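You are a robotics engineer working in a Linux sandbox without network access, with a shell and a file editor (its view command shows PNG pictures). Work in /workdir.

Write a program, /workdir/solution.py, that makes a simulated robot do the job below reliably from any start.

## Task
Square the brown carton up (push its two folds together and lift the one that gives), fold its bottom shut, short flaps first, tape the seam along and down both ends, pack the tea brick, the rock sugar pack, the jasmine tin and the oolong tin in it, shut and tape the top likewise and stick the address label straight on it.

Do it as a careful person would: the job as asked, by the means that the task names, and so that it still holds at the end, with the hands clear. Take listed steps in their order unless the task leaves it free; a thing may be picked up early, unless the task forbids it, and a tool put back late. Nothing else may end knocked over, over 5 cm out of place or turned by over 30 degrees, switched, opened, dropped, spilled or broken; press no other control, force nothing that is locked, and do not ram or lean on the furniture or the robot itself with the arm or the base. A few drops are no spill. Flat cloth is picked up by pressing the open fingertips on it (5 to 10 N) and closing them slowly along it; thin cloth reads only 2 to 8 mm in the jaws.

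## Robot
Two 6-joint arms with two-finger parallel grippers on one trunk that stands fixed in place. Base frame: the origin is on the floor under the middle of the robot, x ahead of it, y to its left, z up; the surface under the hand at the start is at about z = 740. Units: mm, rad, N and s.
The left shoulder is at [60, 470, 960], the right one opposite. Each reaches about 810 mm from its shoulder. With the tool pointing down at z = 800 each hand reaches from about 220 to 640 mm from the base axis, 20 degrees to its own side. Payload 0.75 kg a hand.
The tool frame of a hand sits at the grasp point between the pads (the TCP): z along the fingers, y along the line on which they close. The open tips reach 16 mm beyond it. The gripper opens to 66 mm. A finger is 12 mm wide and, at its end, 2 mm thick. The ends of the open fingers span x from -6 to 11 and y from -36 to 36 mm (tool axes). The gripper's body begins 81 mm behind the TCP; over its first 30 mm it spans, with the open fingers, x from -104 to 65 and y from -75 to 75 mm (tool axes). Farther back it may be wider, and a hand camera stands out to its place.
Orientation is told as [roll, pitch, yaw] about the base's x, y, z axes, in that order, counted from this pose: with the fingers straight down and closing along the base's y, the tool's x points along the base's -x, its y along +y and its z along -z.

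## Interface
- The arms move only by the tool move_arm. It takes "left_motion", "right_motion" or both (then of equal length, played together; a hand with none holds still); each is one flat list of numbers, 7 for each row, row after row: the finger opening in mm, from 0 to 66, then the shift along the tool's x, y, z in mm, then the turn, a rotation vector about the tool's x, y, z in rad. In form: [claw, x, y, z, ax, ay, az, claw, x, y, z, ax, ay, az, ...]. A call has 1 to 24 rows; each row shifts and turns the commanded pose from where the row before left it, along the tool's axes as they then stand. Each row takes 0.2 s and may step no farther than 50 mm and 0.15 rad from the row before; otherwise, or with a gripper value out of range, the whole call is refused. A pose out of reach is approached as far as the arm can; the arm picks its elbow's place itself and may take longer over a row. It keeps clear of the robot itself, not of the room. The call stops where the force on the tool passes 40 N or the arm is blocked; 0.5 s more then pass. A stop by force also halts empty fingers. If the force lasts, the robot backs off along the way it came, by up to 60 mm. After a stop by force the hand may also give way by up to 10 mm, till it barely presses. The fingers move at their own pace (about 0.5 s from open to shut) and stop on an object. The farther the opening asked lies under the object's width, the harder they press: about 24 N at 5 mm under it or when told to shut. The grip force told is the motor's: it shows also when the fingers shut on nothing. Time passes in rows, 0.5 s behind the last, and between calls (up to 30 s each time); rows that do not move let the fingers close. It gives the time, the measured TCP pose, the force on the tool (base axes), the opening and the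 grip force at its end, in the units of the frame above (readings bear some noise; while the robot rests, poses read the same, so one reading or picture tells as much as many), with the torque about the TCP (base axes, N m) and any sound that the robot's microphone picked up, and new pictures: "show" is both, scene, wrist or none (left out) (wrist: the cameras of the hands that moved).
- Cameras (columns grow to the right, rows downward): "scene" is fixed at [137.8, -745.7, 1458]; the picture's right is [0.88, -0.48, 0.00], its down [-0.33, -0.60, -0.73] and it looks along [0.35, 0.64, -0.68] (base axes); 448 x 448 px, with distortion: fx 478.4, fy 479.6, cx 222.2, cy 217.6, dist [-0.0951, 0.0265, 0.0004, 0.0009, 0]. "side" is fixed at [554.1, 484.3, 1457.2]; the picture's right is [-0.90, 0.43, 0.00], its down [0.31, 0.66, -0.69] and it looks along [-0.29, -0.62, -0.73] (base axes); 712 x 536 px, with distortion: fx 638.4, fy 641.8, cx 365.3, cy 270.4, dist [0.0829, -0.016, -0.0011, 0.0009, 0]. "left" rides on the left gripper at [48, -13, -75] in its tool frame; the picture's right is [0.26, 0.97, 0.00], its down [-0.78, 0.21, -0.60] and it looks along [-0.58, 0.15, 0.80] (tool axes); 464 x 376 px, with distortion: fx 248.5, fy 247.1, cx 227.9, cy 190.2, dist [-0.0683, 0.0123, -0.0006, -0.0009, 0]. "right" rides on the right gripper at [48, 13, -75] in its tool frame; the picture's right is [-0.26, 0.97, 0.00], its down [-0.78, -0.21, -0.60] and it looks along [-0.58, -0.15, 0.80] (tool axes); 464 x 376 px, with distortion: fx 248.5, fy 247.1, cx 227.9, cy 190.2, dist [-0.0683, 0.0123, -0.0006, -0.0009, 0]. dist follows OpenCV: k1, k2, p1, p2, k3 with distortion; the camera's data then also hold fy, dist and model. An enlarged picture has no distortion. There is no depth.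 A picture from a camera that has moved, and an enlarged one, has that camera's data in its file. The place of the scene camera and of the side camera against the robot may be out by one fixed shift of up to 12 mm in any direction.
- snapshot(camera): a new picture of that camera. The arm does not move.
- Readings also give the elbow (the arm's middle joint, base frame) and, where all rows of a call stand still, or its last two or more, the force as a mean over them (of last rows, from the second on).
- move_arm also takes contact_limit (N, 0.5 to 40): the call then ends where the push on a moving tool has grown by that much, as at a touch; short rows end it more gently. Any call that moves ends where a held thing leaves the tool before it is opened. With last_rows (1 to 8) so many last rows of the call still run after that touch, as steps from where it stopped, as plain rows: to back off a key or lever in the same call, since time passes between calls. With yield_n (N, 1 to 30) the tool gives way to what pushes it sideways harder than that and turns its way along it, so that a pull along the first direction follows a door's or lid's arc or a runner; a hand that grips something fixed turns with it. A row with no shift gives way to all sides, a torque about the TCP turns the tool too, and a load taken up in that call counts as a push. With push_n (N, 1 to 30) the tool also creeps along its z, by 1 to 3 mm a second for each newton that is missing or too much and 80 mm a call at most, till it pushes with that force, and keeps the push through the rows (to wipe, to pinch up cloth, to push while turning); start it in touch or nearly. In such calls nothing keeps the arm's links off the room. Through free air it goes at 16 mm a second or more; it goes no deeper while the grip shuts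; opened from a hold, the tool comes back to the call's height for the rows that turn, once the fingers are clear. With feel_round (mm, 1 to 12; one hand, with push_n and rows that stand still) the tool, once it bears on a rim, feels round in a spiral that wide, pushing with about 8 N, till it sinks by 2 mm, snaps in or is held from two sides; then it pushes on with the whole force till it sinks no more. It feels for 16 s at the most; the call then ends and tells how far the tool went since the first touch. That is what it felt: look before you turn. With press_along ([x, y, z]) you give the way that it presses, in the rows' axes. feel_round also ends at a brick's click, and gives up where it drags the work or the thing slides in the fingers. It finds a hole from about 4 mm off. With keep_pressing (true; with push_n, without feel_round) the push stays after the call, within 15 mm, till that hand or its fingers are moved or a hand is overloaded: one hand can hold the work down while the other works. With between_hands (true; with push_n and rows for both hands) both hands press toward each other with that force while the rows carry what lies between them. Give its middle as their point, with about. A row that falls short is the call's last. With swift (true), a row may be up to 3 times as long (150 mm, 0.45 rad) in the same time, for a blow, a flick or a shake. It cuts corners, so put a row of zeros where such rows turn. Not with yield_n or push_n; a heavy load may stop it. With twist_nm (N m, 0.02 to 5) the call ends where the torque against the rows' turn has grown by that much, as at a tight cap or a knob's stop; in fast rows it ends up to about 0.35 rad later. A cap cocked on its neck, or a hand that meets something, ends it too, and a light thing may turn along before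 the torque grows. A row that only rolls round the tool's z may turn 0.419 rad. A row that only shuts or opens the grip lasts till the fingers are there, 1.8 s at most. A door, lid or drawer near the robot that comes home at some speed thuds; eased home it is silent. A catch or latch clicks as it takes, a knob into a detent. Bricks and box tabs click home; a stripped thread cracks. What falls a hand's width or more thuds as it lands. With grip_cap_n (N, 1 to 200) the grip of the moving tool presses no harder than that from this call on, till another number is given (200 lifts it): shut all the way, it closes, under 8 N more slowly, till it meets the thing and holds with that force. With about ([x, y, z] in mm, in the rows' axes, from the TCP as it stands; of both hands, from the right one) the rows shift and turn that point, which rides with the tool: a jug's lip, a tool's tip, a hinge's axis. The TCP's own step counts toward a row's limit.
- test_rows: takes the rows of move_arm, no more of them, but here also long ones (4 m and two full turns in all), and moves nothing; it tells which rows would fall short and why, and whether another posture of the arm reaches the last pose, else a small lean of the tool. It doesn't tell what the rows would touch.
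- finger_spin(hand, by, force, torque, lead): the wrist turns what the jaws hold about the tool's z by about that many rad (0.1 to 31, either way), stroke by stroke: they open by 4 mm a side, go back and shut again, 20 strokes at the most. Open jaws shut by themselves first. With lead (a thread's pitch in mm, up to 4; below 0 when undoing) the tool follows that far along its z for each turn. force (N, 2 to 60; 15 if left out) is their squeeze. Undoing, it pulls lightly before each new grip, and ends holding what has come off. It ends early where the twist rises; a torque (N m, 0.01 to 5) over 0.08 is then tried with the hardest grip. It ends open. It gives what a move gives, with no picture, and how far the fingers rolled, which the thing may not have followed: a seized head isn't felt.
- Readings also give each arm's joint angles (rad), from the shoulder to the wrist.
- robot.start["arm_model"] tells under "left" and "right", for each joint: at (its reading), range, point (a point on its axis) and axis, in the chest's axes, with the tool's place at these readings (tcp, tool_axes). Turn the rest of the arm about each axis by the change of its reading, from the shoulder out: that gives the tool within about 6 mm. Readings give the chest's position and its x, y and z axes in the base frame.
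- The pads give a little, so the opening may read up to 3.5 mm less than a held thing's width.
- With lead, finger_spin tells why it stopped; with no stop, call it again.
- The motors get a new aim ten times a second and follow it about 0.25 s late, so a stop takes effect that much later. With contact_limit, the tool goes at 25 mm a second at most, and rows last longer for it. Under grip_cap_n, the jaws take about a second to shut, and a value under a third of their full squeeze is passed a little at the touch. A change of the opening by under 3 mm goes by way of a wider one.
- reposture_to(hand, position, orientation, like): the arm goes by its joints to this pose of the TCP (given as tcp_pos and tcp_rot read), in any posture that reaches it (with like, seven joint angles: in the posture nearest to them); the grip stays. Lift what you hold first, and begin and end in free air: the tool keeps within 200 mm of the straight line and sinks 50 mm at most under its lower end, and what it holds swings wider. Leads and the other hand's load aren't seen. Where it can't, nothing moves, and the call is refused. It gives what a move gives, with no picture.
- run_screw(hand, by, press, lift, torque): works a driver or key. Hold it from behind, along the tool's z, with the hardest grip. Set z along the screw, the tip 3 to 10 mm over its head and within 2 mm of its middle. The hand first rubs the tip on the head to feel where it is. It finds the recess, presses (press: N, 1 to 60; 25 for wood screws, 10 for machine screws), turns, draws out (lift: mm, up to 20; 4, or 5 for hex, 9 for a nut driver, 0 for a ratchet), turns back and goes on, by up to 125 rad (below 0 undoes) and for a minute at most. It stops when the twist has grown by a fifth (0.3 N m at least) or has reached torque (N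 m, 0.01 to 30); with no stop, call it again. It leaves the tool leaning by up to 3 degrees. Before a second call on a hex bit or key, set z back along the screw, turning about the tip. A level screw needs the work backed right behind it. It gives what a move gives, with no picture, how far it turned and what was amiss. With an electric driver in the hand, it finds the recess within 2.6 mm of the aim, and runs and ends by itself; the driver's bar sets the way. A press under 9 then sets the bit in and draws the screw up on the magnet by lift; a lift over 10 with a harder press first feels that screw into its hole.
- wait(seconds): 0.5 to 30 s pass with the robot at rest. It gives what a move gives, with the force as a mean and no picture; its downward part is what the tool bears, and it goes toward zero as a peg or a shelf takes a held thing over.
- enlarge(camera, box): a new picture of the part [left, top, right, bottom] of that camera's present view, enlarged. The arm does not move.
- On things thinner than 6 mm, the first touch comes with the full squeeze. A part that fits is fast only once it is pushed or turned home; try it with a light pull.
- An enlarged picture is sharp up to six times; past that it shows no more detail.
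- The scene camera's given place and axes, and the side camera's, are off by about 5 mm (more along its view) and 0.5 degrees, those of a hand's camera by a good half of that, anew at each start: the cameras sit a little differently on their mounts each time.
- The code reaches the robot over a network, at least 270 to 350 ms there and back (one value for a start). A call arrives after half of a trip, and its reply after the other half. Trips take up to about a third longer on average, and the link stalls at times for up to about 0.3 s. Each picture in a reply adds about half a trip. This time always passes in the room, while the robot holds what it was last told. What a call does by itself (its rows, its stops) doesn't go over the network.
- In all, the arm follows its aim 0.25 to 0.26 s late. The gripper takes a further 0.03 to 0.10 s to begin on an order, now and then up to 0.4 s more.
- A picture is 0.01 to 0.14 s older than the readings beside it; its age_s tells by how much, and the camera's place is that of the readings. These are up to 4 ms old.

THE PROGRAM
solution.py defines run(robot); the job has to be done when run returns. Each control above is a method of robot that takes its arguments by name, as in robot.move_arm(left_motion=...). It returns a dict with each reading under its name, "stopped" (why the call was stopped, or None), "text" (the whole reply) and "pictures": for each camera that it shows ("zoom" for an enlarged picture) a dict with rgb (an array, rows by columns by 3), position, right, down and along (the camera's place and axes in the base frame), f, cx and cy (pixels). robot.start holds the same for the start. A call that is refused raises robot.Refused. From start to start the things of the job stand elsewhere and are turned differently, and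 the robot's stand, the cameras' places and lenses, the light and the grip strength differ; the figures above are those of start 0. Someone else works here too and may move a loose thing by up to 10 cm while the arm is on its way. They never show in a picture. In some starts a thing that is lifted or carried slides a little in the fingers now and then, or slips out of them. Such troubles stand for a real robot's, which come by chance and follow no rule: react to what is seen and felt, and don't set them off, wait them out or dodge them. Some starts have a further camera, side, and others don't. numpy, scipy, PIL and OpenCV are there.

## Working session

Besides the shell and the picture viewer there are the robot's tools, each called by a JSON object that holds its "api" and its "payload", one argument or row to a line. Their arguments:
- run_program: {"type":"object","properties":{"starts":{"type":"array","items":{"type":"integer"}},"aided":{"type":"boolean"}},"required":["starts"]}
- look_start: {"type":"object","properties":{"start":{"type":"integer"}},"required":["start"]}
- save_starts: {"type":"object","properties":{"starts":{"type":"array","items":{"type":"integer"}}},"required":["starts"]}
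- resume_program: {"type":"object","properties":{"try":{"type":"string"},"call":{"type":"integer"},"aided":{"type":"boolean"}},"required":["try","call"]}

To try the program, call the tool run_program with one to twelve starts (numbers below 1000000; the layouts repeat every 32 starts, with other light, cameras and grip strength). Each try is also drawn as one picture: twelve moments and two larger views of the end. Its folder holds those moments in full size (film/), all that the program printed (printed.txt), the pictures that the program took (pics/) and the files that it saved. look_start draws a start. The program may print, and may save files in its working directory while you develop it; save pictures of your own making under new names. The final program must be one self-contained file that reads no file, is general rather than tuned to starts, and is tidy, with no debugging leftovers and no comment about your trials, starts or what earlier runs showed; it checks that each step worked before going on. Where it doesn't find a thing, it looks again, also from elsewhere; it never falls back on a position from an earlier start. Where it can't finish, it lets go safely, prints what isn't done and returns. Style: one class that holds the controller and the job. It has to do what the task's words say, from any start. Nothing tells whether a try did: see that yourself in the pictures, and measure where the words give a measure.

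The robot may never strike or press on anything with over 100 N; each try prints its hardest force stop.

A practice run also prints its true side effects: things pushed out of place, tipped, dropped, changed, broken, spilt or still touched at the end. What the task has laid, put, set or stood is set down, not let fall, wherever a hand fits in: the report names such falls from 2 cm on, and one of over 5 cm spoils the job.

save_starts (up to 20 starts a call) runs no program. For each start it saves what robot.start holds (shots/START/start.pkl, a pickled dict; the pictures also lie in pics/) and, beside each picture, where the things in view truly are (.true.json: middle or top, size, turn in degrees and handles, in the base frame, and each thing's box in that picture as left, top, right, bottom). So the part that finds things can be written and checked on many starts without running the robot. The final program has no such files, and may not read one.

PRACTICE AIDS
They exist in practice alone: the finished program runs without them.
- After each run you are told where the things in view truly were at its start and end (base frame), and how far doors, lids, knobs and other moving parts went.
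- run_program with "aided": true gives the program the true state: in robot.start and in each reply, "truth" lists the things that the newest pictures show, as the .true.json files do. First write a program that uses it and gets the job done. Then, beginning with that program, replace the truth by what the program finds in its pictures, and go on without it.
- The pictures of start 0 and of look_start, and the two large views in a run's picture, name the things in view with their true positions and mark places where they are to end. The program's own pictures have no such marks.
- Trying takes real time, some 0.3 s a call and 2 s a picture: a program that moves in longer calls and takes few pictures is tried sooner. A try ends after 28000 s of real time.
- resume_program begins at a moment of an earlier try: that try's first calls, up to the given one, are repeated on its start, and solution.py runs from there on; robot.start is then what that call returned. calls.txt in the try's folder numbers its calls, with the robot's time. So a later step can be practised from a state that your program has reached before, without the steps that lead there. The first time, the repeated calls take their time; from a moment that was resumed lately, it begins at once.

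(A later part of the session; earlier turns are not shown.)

```bash
cd /workdir && cat src/a_base.py src/b_vision.py
```

```text
"""Makes up a carton, packs it, tapes it and labels it with two arms.

The cameras and the arms are first calibrated against each other on the flat carton. Every later step fits a model of
the thing that it handles to new pictures, acts, and checks the outcome. Lengths are in mm, joint angles in rad and
all other angles in degrees.
"""
from contextlib import contextmanager, suppress
from functools import partial
from itertools import product
from types import SimpleNamespace

import cv2
import numpy as np
from scipy.optimize import least_squares
from scipy.sparse.csgraph import dijkstra
from scipy.spatial.distance import cdist
from scipy.spatial.transform import Rotation

X, Y, Z = np.eye(3)
TABLE = 740.0
HANDS = ('left', 'right')
OTHER = {'left': 'right', 'right': 'left'}


class Trouble(Exception):
    """A step did not go as it should."""


# ---------------------------------------------------------------------------------------------------------- geometry

def unit(v):
    return np.asarray(v, float) / np.linalg.norm(v)


def sin(degrees):
    return np.sin(np.radians(degrees))


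def cos(degrees):
    return np.cos(np.radians(degrees))


def heading(degrees):
    return np.array([cos(degrees), sin(degrees), 0.0])


def bearing(v):
    return np.degrees(np.arctan2(v[1], v[0]))


def wrap(angle, period=360.0):
    return (angle + period / 2) % period - period / 2


def rotation(vector):
    return Rotation.from_rotvec(vector).as_matrix()


def rotation_vector(matrix):
    return Rotation.from_matrix(matrix).as_rotvec()


def turn(axis, degrees):
    return rotation(unit(axis) * np.radians(degrees))


def spin(axis, radians):
    """Rotation matrices about the coordinate axis with that index, for an array of angles."""
    i, j = (axis + 1) % 3, (axis + 2) % 3
    m = np.zeros(np.shape(radians) + (3, 3))
    m[..., axis, axis] = 1
    m[..., i, i] = m[..., j, j] = np.cos(radians)
    m[..., j, i] = np.sin(radians)
    m[..., i, j] = -m[..., j, i]
    return m


def frame(z, x):
    """Axes with that z, and an x as near to the given one as can be."""
    z = unit(z)
    x = unit(x - z * np.dot(x, z))
    return np.column_stack([x, np.cross(z, x), z])


def lean(azimuth, tilt, roll=0.0):
    """Tool axes: the fingers point down, tilted toward the azimuth; without a roll they close level."""
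    ahead = heading(azimuth)
    return frame(ahead * sin(tilt) - Z * cos(tilt), -ahead * cos(tilt) - Z * sin(tilt)) @ turn(Z, roll)


def by_tip(point, axes, tip=None):
    """The tool pose that puts a point of the hand (the shut fingertips if none is named) at that place."""
    return point - axes @ (TIP if tip is None else tip), axes


def shifted(pose, by):
    return pose[0] + by, pose[1]


def backed(pose, distance):
    return shifted(pose, -pose[1][:, 2] * distance)


def grid(low, high, counts=(2, 2, 2)):
    lines = [np.linspace(a, b, n) for a, b, n in zip(low, high, counts)]
    return np.stack(np.meshgrid(*lines, indexing='ij'), -1).reshape(-1, len(lines))


def drum(x, y, radius, low, high):
    return np.array([heading(a) * radius + [x, y, z] for a in range(0, 360, 18) for z in (low, high)])


def placed(points, place):
    """Points of a thing that stands on the table at (x, y, yaw)."""
    return points @ spin(2, np.radians(place[2])).T + [place[0], place[1], TABLE]


def way_to(place, goal):
    """The shift and the shorter turn from one place to another."""
    return np.r_[goal[:2] - place[:2], wrap(goal[2] - place[2])]


def apart(place, goal, distance, angle):
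    change = way_to(place, goal)
    return np.linalg.norm(change[:2]) > distance or abs(change[2]) > angle


def swept(points, places):
    """Those points for each of many places."""
    axes = np.swapaxes(spin(2, np.radians(places[:, 2])), 1, 2)
    return points @ axes + np.c_[places[:, :2], np.full(len(places), TABLE)][:, None]


def block(place, low, high):
    """An obstacle: the box between two corners, given in the axes of a thing at that place."""
    low, high = np.array(low, float), np.array(high, float)
    return placed((low + high) / 2, place), turn(Z, place[2]), (high - low) / 2


def distance_to(box, points):
    centre, axes, half = box
    out = np.abs((points - centre) @ axes) - half
    return np.linalg.norm(np.maximum(out, 0), axis=-1) + np.minimum(out.max(-1), 0)


def hidden(boxes, eyes, points):
    """Whether one of the boxes stands between each eye and each point."""
    behind = np.zeros(np.broadcast(eyes, points).shape[:-1], bool)
    for centre, axes, half in boxes:
        begin, line = (eyes - centre) @ axes, (points - eyes) @ axes + 1e-9
        ends = (-half - begin) / line, (half - begin) / line
        behind |= np.minimum(*ends).max(-1).clip(0) < np.maximum(*ends).min(-1).clip(None, 1)
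    return behind


# ---------------------------------------------------------------------------------------------------------- the arms

SHOULDER = {'left': np.array([60.0, 470.0, 960.0]), 'right': np.array([60.0, -470.0, 960.0])}
MIRROR = {'left': np.array([-1.0, 1, 1, -1, 1, -1]), 'right': np.ones(6)}
UPPER_ARM, FOREARM, HAND_LENGTH, ELBOW_OFFSET = 305.85, 300.0, 199.74, 0.196
JOINT_LOW = np.array([-3.054, -1.815, 0.035, -3.054, -1.833, -3.054])
JOINT_HIGH = np.array([3.054, 1.222, 3.107, 3.054, 2.199, 3.054])
ROBOT_BODY = [block((0, 0, 0), (-200, -650, -300), (168, 650, 93))] + [
    block((60, y, 0), (-75, -75, 90), (75, 75, 240)) for y in (-470, 470)]
JOINT_LEVER = np.array([480.0, 450, 380, 170, 220, 110])        # about how far a joint swings the hand, in mm per rad
STIFFNESS = np.array([78.0, 240, 170, 80, 150, 14])             # of the joints, in N m per rad
FRICTION = np.radians([[0.28, 0.07, 0.33, 0.19, 0.18, 0.4], [0, 1.1, 0.66, 3.2, 0.3, 0]])   # as lag: plain, and by load
SAG = np.radians([0, 2.03, 1.36, 5.8, 2.2, 0])                  # by load
WIDE = 66.0
TIP_EDGE = np.array([8.0, 0, 16])                               # of the fingertips, on the camera's side
FLAT_PLACE = np.array([390.0, -250, -84])
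WORK_PLACES = [((400, -170, 110), (370, -250), (430, -150)),    # for the bottom and the top: the best, and its bounds
               ((400, -205, 110), (390, -225), (420, -175))]
DOWN, TIP = np.diag([-1.0, 1, -1]), np.array([2.5, 0, 16])
EMPTY = SimpleNamespace(name=None, points=np.zeros((0, 3)), tip=TIP, middle=TIP, weight=0.0)    # a hand's load
HELD_LABEL = SimpleNamespace(**{**vars(EMPTY), 'points': grid((-70, -45, 16), (70, 45, 110))})
PARKED = {'left': np.array([0.72, -0.11, 1.63, 0.33, 1.12, -1.22]),
          'right': np.array([-0.17, -0.59, 2.1, 0.54, 1.53, -1.25])}
CROSSING = np.array([-0.35, 0.1, 1.6, -1.57, 0.45, 1.57])       # where the right wrist bends over with the tool level
HAND_CAMERA = {hand: (np.array([48.0, 13 * side, -75]), np.array([-0.29, -0.08 * side, 0.95]))
               for hand, side in (('left', -1), ('right', 1))}  # its place, and a ray that passes ahead of the fingers
ARM_SPREAD = np.r_[np.radians([1, 0.6, 0.5, 3, 3, 3]), [10] * 3, [3] * 3, np.radians([0.4] * 3)]
FIXED_SPREAD = np.r_[np.zeros(9), [9] * 3, np.radians([0.6] * 3)]


def forward(hand, joints):
    """TCP, tool axes, elbow and wrist, for one set of joint angles or an array of them."""
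    q = np.moveaxis(joints * MIRROR[hand], -1, 0)
    waist = spin(2, q[0])
    elbow = SHOULDER[hand] + (waist @ spin(1, q[1] + ELBOW_OFFSET))[..., 2] * UPPER_ARM
    forearm = waist @ spin(1, q[1] + q[2])
    wrist = elbow + forearm[..., 2] * FOREARM
    axes = forearm @ spin(2, q[3]) @ spin(1, q[4]) @ spin(2, q[5])
    return wrist + axes[..., 2] * HAND_LENGTH, axes, elbow, wrist


def inverse(hand, position, axes, flipped=False):
    """Joint angles for tool poses, with the elbow up, and how much reach is left."""
    to_wrist = position - axes[..., 2] * HAND_LENGTH - SHOULDER[hand]
    span = np.linalg.norm(to_wrist, axis=-1)
    d = np.minimum(span, UPPER_ARM + FOREARM - 0.05)
    slope = np.arccos(to_wrist[..., 2] / span)
    waist = np.arctan2(to_wrist[..., 1], to_wrist[..., 0])
    shoulder = slope - np.arccos((UPPER_ARM ** 2 + d * d - FOREARM ** 2) / (2 * UPPER_ARM * d)) - ELBOW_OFFSET
    pitch = slope + np.arccos((FOREARM ** 2 + d * d - UPPER_ARM ** 2) / (2 * FOREARM * d))
    m = np.swapaxes(spin(2, waist) @ spin(1, pitch), -1, -2) @ axes
    s = -1 if flipped else 1
    wrist = (np.arctan2(s * m[..., 1, 2], s * m[..., 0, 2]), s * np.arccos(np.clip(m[..., 2, 2], -1, 1)),
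             np.arctan2(s * m[..., 2, 1], -s * m[..., 2, 0]))
    return np.stack([waist, shoulder, pitch - shoulder, *wrist], -1) * MIRROR[hand], UPPER_ARM + FOREARM - span


def hand_points(gap):
    """Points on the fingers, the slide, the two cameras and the motor, in tool axes."""
    fingers = [grid((-3 - 24 * t, gap / 2, 16 - 62 * t), (8 + 11 * t, gap / 2 + 2 + 24 * t, 16 - 62 * t), (2, 2, 1))
               * [1, side, 1] for t in (0, 0.3, 0.65, 1) for side in (-1, 1)]
    return np.vstack(fingers + [grid((-20, -75, -98), (20, 75, -72), (2, 5, 2)),
                                grid((-108, -21, -133), (-65, 21, -93)),
                                grid((62, -24, -92), (62, 24, -72), (1, 2, 2)),
                                grid((-40, -25, -165), (20, 25, -125))])


def arm_spheres(hand, joints, points):
    """Centres and radii that stand for an arm with those points on its tool."""
    tcp, axes, elbow, wrist = forward(hand, joints)
    links = [wrist + axes[..., 2] * 35] + [wrist + (elbow - wrist) * t for t in (0, 0.2, 0.4, 0.6, 0.8, 1)]
    centres = np.concatenate([tcp[..., None, :] + points @ np.swapaxes(axes, -1, -2), np.stack(links, -2)], -2)
    return centres, np.r_[np.zeros(len(points)), np.full(len(links), 36.0)]


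def to_limits(joints):
    return np.minimum(joints - JOINT_LOW, JOINT_HIGH - joints).min(-1)


def joint_room(joints):
    """How far the joints are from their limits and the wrist from standing straight."""
    return np.minimum(to_limits(joints) - 0.04, np.abs(joints[..., 4]) - 0.22)


def gravity_load(hand, joints):
    """A measure of the torque that each joint bears from the arm's own weight."""
    tcp, _, elbow, wrist = forward(hand, joints + np.vstack([np.zeros(6), np.eye(6) * 1e-4]))
    height = (0.5 * tcp + 0.7 * wrist + 0.3 * elbow)[:, 2]
    return (height[1:] - height[0]) * 10


def rows_needed(hand, begin, end):
    positions, axes = forward(hand, np.linspace(begin, end, 13))[:2]
    shifts = np.linalg.norm(np.diff(positions, axis=0), axis=1)
    turns = np.linalg.norm(rotation_vector(np.swapaxes(axes[:-1], 1, 2) @ axes[1:]), axis=1)
    return int(12 * max(shifts.max() / 46, turns.max() / 0.14)) + 1


def spread_out(candidates, count):
    """That many postures that differ as much as can be, in an order with short ways between them."""
    chosen = [np.median(candidates, 0)]
    for _ in range(count):
        chosen.append(candidates[cdist(candidates * JOINT_LEVER, chosen * JOINT_LEVER).min(1).argmax()])
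    return sorted(chosen[1:], key=lambda joints: joints[5])


# -------------------------------------------------------------------------------------------- shapes of the things
# A shape is a list of convex parts, each given by its corners.

HALF_LONG, HALF_WIDE, FLAP, BOARD = 111.5, 81.5, 80.0, 3.0      # the carton: to the middle of its walls; its card
END = HALF_LONG + BOARD / 2                                     # from its middle to the outside of an end wall
HINGE_SHORT, HINGE_LONG = 47.0, 50.5                            # from the middle of the walls to the flaps' hinges
GOODS = {'tea brick': (85, 52, 26), 'rock sugar pack': (75, 50, 36),
         'jasmine tin': (54, 54, 40), 'oolong tin': (54, 54, 40)}
SLOTS = {'tea brick': (37, -25, -41, 27), 'rock sugar pack': (-41, 28, 139, 30),    # in the carton: x, y, yaw, and the
         'jasmine tin': (-68, -35, -137, 38), 'oolong tin': (68, 35, 43, 38)}       # tilt at which the hand fits in
LABEL_HEIGHT, LABEL_SPOT, BOARD_LEAN = 75.0, np.array([0.0, -38, 0]), 28.0
GUN_GRIP, GUN_NOSE, ON_GUN, ROLLER = np.array([55.0, 0, 25]), np.array([247.0, -33.5, 0]), np.diag([1.0, -1, -1]), 12.0
GUN_STANDS = ((500, -600), (470, -640), (540, -640), (480, -550), (540, -570))     # where the gun is stood on its nose
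GUN_CLEARINGS = np.array([(360, -500, -35), (370, -470, -60), (350, -560, -15)])    # where it may be laid over
SPRUNG, SHUT = [88, 88, 52, 52], [90] * 4                       # the flaps: folded and let go, and held down


def flat_shape():
    """The flat carton; x runs from the fold that stays to the one that gives."""
    parts = []
    for x, z, half, hinge, slope in ((-80, 1.5, 110, HINGE_LONG, 0), (110, 4.75, 80, HINGE_SHORT, -2),
                                     (-110, 8, 80, HINGE_SHORT, -2), (80, 11, 110, HINGE_LONG, 0)):
        panels = [grid((-half, -hinge, -1.5), (half, hinge, 1.5))]
        panels += [grid((3.7 - half, side * hinge, -1.5), (half - 3.7, side * (hinge + FLAP), 1.5)) for side in (-1, 1)]
        parts += [panel @ turn(Y, slope).T + [x, 0, z] for panel in panels]
    return parts


def tube_shape(upper, lower, shear=0.0):
    """The squared carton about the middle of its walls, with x along its length and z up its walls.

    The flaps' angles run from 0 (open) to 90 (shut), in the order +x, -x, +y, -y.
    """
    parts = []
    for k, (out, reach, half, hinge) in enumerate(((X, HALF_LONG, 80, HINGE_SHORT), (-X, HALF_LONG, 80, HINGE_SHORT),
                                                   (Y, HALF_WIDE, 110, HINGE_LONG), (-Y, HALF_WIDE, 110, HINGE_LONG))):
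        along = np.cross(Z, out)
        parts.append(grid((-1.5, -half, -hinge), (1.5, half, hinge)) @ [out, along, Z] + out * reach)
        for up, angle in ((Z, upper[k]), (-Z, lower[k])):
            axes = [out * cos(angle) + up * sin(angle), along, up * cos(angle) - out * sin(angle)]
            parts.append(grid((-1.5, 3.7 - half, 0), (1.5, half - 3.7, FLAP)) @ axes + out * reach + up * hinge)
    return [part @ [X, X * sin(shear) + Y * cos(shear), Z] for part in parts]


def ring(half_x, half_y, z):
    return np.array([p for p in grid((-1, -1, 0), (1, 1, 0), (5, 5, 1)) if abs(p).max() == 1]) * (half_x, half_y, 0) + Z * z


def thing(**looks):
    """The model of a thing: its convex parts, the boxes round it, its colour and points that show that colour."""
    return SimpleNamespace(**{'around': None, 'inside': 'lit', 'outside': ('table', 'dark'), 'round': False, **looks})


def goods_model(name, length, width, height):
    """One of the goods as it rests with those measures."""
    low, high = (-length / 2, -width / 2, 0), (length / 2, width / 2, height)
    part = grid(low, high)
    points = grid((9 - length / 2, 9 - width / 2, height), (length / 2 - 9, width / 2 - 9, height), (4, 3, 1))
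    if length == width:
        part, points = drum(0, 0, width / 2, 0, height), drum(0, 0, 19, height * 0.6, height)[::3]
    elif length == height:
        part, points = drum(0, 0, height / 2, -width / 2, width / 2) @ turn(X, 90) + Z * height / 2, points * 0.8
    return thing(parts=[part], boxes=[(low, high)], colour=name, points=points, round=length == width,
< truncated lines 325-378 >
...WIDE)
MODELS = {
    'tape gun': [GUN_FLAT, GUN_ON_EDGE],
    'board': [thing(
        parts=[np.array(board_face((0, 297), (-210, 210)))],
        boxes=[((k * 35 - 3, -215, 0), (170, 215, k * 66 + 66)) for k in range(4)],
        colour='white', points=np.array(board_face((14, 100, 190), (-195, -100, 0, 100, 195))),
        around=np.array(board_face([12], (-232, 232)) + [[-20, y, 0] for y in (-180, -60, 60, 180)]),
        yaws=range(-45, 50, 9), inside='white', outside=('table',))],
    'label': [thing(
        parts=[grid((-50, -35, LABEL_HEIGHT), (50, 35, LABEL_HEIGHT + 0.2))],
        boxes=[((-28, -60, 0), (93, 60, 76)), ((-50, -35, 68), (0, 35, 76))],
        colour='white', points=ring(43, 28, LABEL_HEIGHT), around=ring(63, 48, LABEL_HEIGHT), yaws=range(-90, 90, 15),
        inside='white')],
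    **{name: goods_models(name) for name in GOODS}}
REGIONS = {'tape gun': ((200, -780), (660, -60)), 'board': ((520, -600), (840, 100)), 'goods': ((200, -400), (720, 440))}


# ------------------------------------------------------------------------------------------------------------ pictures

PLAIN_TINT = (-0.2, 0.0, 90.0)


def chroma(rgb):
    """Warmth, greenness and brightness of each pixel."""
    r, g, b = np.moveaxis(np.log(cv2.GaussianBlur(rgb, (0, 0), 0.8).astype(np.float32) + 2), -1, 0)
    return r - b, g - (r + b) / 2, np.exp((r + g + b) / 3)


def project(view, points, pose=None):
    position, axes = pose or view.pose
    local = (points - position) @ axes
    depth = np.maximum(local[..., 2], 5)
    x, y = local[..., 0] / depth, local[..., 1] / depth
    k1, k2, p1, p2 = view.distortion[:4]
    r2 = np.minimum(x * x + y * y, 2.5)
    radial = 1 + k1 * r2 + k2 * r2 * r2
    bent = x * radial + 2 * p1 * x * y + p2 * (r2 + 2 * x * x), y * radial + p1 * (r2 + 2 * y * y) + 2 * p2 * x * y
    return np.stack(bent, -1) * view.focal + view.centre


def sample(image, pixels):
    """The image's values at those pixels; zero outside of it."""
    flat = pixels.reshape(-1, 2).astype(np.float32)
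    padded = np.pad(flat, ((0, -len(flat) % 1024), (0, 0))).reshape(-1, 1024, 2)
    values = cv2.remap(image.astype(np.float32, copy=False), padded, None, cv2.INTER_LINEAR)
    return values.reshape(-1, *image.shape[2:])[:len(flat)].reshape(pixels.shape[:-1] + image.shape[2:])


def make_view(picture):
    distortion = picture.get('dist')
    axes = np.column_stack([picture['right'], picture['down'], picture['along']])
    told = np.array(picture['position'], float), Rotation.from_matrix(axes).as_matrix()
    return SimpleNamespace(rgb=picture['rgb'], told=told, pose=told, size=np.array(picture['rgb'].shape[1::-1]),
                           distortion=np.zeros(4) if distortion is None else distortion,
                           focal=np.array([picture['f'], picture.get('fy') or picture['f']]),
                           centre=np.array([picture['cx'], picture['cy']]) - 0.5)


def table_tint(view):
    """The table's chroma in this picture: that of the coolest part of what lies where the table is."""
    pixels = project(view, grid((290, -700, TABLE), (600, 400, TABLE), (40, 90, 1)))
    values = sample(np.dstack(chroma(view.rgb)), pixels[((pixels > 0) & (pixels < view.size - 1)).all(1)])
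    if len(values) < 200:
        return None
    values = values[values[:, 2] >= np.percentile(values[:, 2], 40)]
    return np.median(values[values[:, 0] <= np.percentile(values[:, 0], 35)], 0)


def colour_masks(rgb, tint):
    """Each pixel's warmth, and which pixels may belong to what, judged by their colour against the table's."""
    warm, green, light = chroma(rgb)
    warm, green, light = warm - tint[0], green - tint[1], light / tint[2]
    table = (warm < 0.1) & (np.abs(green) < 0.09) & (light > 0.3)
    grey = (np.abs(warm - 0.25) < 0.17) & (np.abs(green) < 0.09)
    pink = (warm > 0.3) & (green < -0.11)
    glare = (warm > 0.12) & (warm < 0.4) & (light > 0.85)
    return warm, {'table': table,
                  'coloured': ~table & ~grey & (light > 0.15),
                  'lit': ~table & (light > np.where(grey, 0.8, 0.15)),
                  'dark': grey & (light < 0.8),
                  'white': grey & (light > 1.1),
                  'card': (warm > 0.62) & (warm < 1.12) & (np.abs(green - 0.06) < 0.09) & (light > 0.25),
                  'red': (warm > 0.7) & (green < -0.2),
                  'pink': pink,
                  'not pink': ~pink,
                  'tea brick': (warm > 0.44) & (warm < 0.7) & (np.abs(green - 0.04) < 0.07) & (light > 0.95),
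                  'rock sugar pack': (warm > 1.15) & (green > -0.12),
                  'jasmine tin': (green > 0.2) & (warm < 0.65) | (green > 0.09) & glare,
                  'oolong tin': (green < -0.15) & (warm < 0.85) | (green < -0.065) & glare}


def outline(view, parts):
    """Points on a shape's silhouette, as weights of its corners, with their pixels and outward normals."""
    corners = np.vstack(parts)
    local = (corners - view.pose[0]) @ view.pose[1]
    if local[:, 2].min() < 15:
        return np.zeros((0, len(corners))), np.zeros((0, 2)), np.zeros((0, 2))
    plain = (local[:, :2] / local[:, 2:] * view.focal).astype(np.float32)
    covered = np.zeros(view.size[::-1], np.uint8)
    weights, pixels, normals, first = [], [], [], 0
    for part in parts:
        hull = first + cv2.convexHull(plain[first:first + len(part)], returnPoints=False).ravel()
        ahead = np.roll(hull, -1)
        lengths = np.linalg.norm(plain[ahead] - plain[hull], axis=1)
        counts = np.clip(lengths / 5, 1, 40).astype(int)
        side = np.repeat(np.arange(len(hull)), counts)
        t = np.concatenate([(np.arange(n) + 0.5) / n for n in counts])[:, None]
        begin, end = np.eye(len(corners))[hull[side]], np.eye(len(corners))[ahead[side]]
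        mix = begin * (1 - t) + end * t
        here = project(view, mix @ corners)
        tangent = project(view, (mix + 0.01 * (end - begin)) @ corners) - here
        rim = np.clip(np.vstack([here, project(view, part)]), -3000, 3000)
        cv2.fillConvexPoly(covered, cv2.convexHull((rim * 8).astype(np.int32)), 1, shift=3)
        keep = lengths[side] > (3 if len(part) > 8 else 9)
        weights.append(mix[keep])
        pixels.append(here[keep])
        normals.append((tangent[:, ::-1] * [1, -1] / (np.linalg.norm(tangent, axis=1)[:, None] + 1e-9))[keep])
        first += len(part)
    weights, pixels, normals = np.vstack(weights), np.vstack(pixels), np.vstack(normals)
    if not len(pixels):
        return weights, pixels, normals
    free = ((pixels > 3) & (pixels < view.size - 4)).all(1)
    for step in (1.8, 5):
        free &= sample(covered, pixels + normals * step) < 0.3
    return weights[free], pixels[free], normals[free]


def find_edges(view, pixels, normals, reach, inside, outside):
    """Seeks along each normal for a step from the inside colour to an outside one: where found, and at what pixel."""
    if not len(pixels):
        return np.zeros(0, bool), pixels
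    steps = np.arange(-2 * int(reach) - 11, 2 * int(reach) + 12) / 2
    line = pixels[:, None] + normals[:, None] * steps[:, None]
    colour = sample(view.rgb, line)
    within, beyond = sample(view.masks[inside], line), sample(sum(view.masks[name] for name in outside), line)
    middle = np.arange(11, len(steps) - 11)

    def mean(values, low, high):
        return np.mean([values[:, middle + k] for k in range(low, high)], 0)

    contrast = mean(colour, -3, 0) - mean(colour, 1, 4)
    axis = np.array([1, 0, -1]) if inside == 'card' else None
    strength = np.linalg.norm(contrast, axis=2) if axis is None else contrast @ axis
    strength *= (mean(within, -9, -2) > 0.6) & (mean(beyond, 4, 11) > 0.55)
    best = (strength * (1 - 0.3 * (steps[middle] / (reach + 1)) ** 2)).argmax(1)
    rows = np.arange(len(pixels))
    near = middle[best][:, None] + np.arange(-4, 5)
    slope = colour[rows[:, None], near - 1] - colour[rows[:, None], near + 1]
    weight = np.maximum((slope * (contrast[rows, best][:, None] if axis is None else axis)).sum(2), 0) ** 2 + 1e-9
    return strength[rows, best] > 4, pixels + normals * ((weight * steps[near]).sum(1) / weight.sum(1))[:, None]


def match(view, parts, reach, inside='card', outside=('table',)):
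    """The edges in a picture that answer a shape's silhouette, sought that many mm to either side."""
    weights, pixels, normals = outline(view, parts)
    scale = view.focal[0] / np.linalg.norm(np.vstack(parts).mean(0) - view.pose[0])
    found, edges = find_edges(view, pixels, normals, np.clip(reach * scale, 2, 30), inside, outside)
    return SimpleNamespace(view=view, weights=weights[found], edges=edges[found], normals=normals[found], scale=scale,
                           sought=len(pixels))


def misses(edges, corners, pose=None):
    """By how many mm the silhouette misses each edge."""
    return ((project(edges.view, edges.weights @ corners, pose) - edges.edges) * edges.normals).sum(1) / edges.scale


def fit(views, shape, guess, spread, reaches=(14, 7, 3), **colours):
    """Fits the numbers of a shape to its silhouettes: the numbers, and the share of the outline that agrees."""
    guess, spread = np.array(guess, float), np.array(spread, float)
    change = np.zeros(len(guess))
    for reach in reaches:
        parts = shape(guess + change * spread)
        matches = [match(view, parts, reach, **colours) for view in views]

        def errors(c):
            corners = np.vstack(shape(guess + c * spread))
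            return np.concatenate([misses(edges, corners) for edges in matches] + [c])

        result = least_squares(errors, change, loss='cauchy', f_scale=max(1.2, reach / 4), max_nfev=12)
        change = result.x
    agreeing = (np.abs(result.fun[:-len(guess)]) < 2.5).sum()
    return guess + change * spread, agreeing / max(1, sum(edges.sought for edges in matches))


def search(views, colour, points, places, around=None, boxes=()):
    """Of the places (x, y, yaw), the one where a thing's points show its colour best, and how well (up to 1).

    A point that shows the table counts against a place, and so does the colour at the points around the thing.
    A picture has no say about a place that one of the boxes hides from it.
    """
    points, around = swept(points, places), None if around is None else swept(around, places)
    scores, seen = np.zeros(len(places)), np.full(len(places), 0.5)
    for view in views:
        own = cv2.blur(view.masks[colour].astype(np.float32), (3, 3))
        middles = project(view, points.mean(1))
        here = ((middles > 0) & (middles < view.size)).all(1) & ~hidden(boxes, view.pose[0], points.mean(1))
        if here.any():
            seen += here
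            scores[here] += sample(own - view.masks['table'], project(view, points[here])).mean(1)
            if around is not None:
                scores[here] -= sample(own, project(view, around[here])).mean(1)
    best = (scores / np.sqrt(seen)).argmax()
    return places[best], scores[best] / seen[best]


def places_near(place, distance, angle, counts):
    return grid((-distance, -distance, -angle), (distance, distance, angle), counts) + place[:3]


def nudged(pose, change):
    return pose[0] + pose[1] @ change[:3], pose[1] @ rotation(change[3:])


def sight(view, parts):
    """Corrects the pose of a picture's camera, which may be several degrees out, by a carton at a known place."""
    corners, start = np.vstack(parts), view.pose
    weights, pixels, normals = (a[::2] for a in outline(view, parts))
    if len(pixels) < 20:
        return
    contrast = cv2.blur(view.masks['card'].astype(np.float32) - view.masks['table'], (5, 5))
    shifts, middle, best = grid((-60, -60), (60, 60), (31, 31))[:, None], pixels.mean(0), -np.inf
    for angle in np.radians(np.arange(-9, 10, 3)):
        tried = (pixels - middle) @ spin(2, angle)[:2, :2] + middle + shifts
        score = (sample(contrast, tried - normals * 6) - sample(contrast, tried + normals * 6)).mean(1)
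        if score.max() > best:
            best, found = score.max(), tried[score.argmax()]
    edges = SimpleNamespace(view=view, weights=weights, edges=found, normals=normals, scale=1.0)
    change = np.zeros(6)
    for reach, slack in ((18, 1), (9, 10), (5, 15), (3, 15)):
        spread = np.array([slack] * 3 + [0.1] * 3)
        change = spread * least_squares(lambda c: np.r_[misses(edges, corners, nudged(start, c * spread)), c],
                                        change / spread, loss='soft_l1', max_nfev=10).x
        view.pose = nudged(start, change)
        edges = match(view, parts, reach)


def find_flat(views, near=None):
    """The flat carton's place. Its two ends are told apart by the slots between the flaps of its upper layer."""
    points = grid((-175, -115, 8), (175, 115, 8), (9, 7, 1))
    around = np.array([p for p in grid((-212, -152, 0), (212, 152, 0), (11, 9, 1)) if max(abs(p[:2]) - (200, 140)) > 0])
    places = grid((280, -480, -180), (560, -40, -6), (15, 23, 30)) if near is None else places_near(near, 110, 40, [12] * 3)
    place, score = search(views, 'card', points, places, around)
    place, agreeing = fit(views, lambda v: [placed(part, v) for part in flat_shape()], place, (20, 20, 6), (20, 9, 4))
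    if score < 0.15 or agreeing < 0.1:
        raise Trouble('the flat carton is not in view')
    if near is not None:
        return place
    half = grid((-42, 60, 11), (-18, 120, 11), (17, 12, 1)).reshape(17, 12, 3)
    lines, darkness = np.stack([half, half * (1, -1, 1)], 1), []
    for turned in (0, 180):
        light = [sample(view.rgb[..., 0], project(view, placed(lines, place + (0, 0, turned)))) for view in views]
        light = np.median(light, -1) + 5
        darkness.append((1 - light.min(1) / np.median(light, 1)).sum())
    return place + (0, 0, 180 * np.argmax(darkness))


def find(views, model, places, boxes, expected=None):
    """Seeks a thing at those places and fits its outline there: its place or None, and how well that agrees."""
    place = search(views, model.colour, model.points, places, model.around, boxes)[0]
    finer = places_near(place, 12, 12, (7, 7, 7 if len(model.yaws) > 1 else 1))
    place = search(views, model.colour, model.points, finer, model.around, boxes)[0]
    guesses = [place] + ([] if expected is None else [expected])
    if model.colour in GOODS:
        guesses += [place + Z * yaw for yaw in model.yaws[1:]] + list(places_near(place, 14, 0, (2, 2, 1)))
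    best = None, 0.1
    for guess in guesses:
        place, agreeing = fit(views, lambda v: [placed(part, v) for part in model.parts], guess, (10, 10, 10),
                              (12, 7, 4, 2.5), inside=model.inside, outside=model.outside)
        if agreeing > best[1] and search(views, model.colour, model.points, place[None], model.around, boxes)[1] > 0.15:
            best = place, agreeing
        if best[1] > 0.7:
            break
    return best
```

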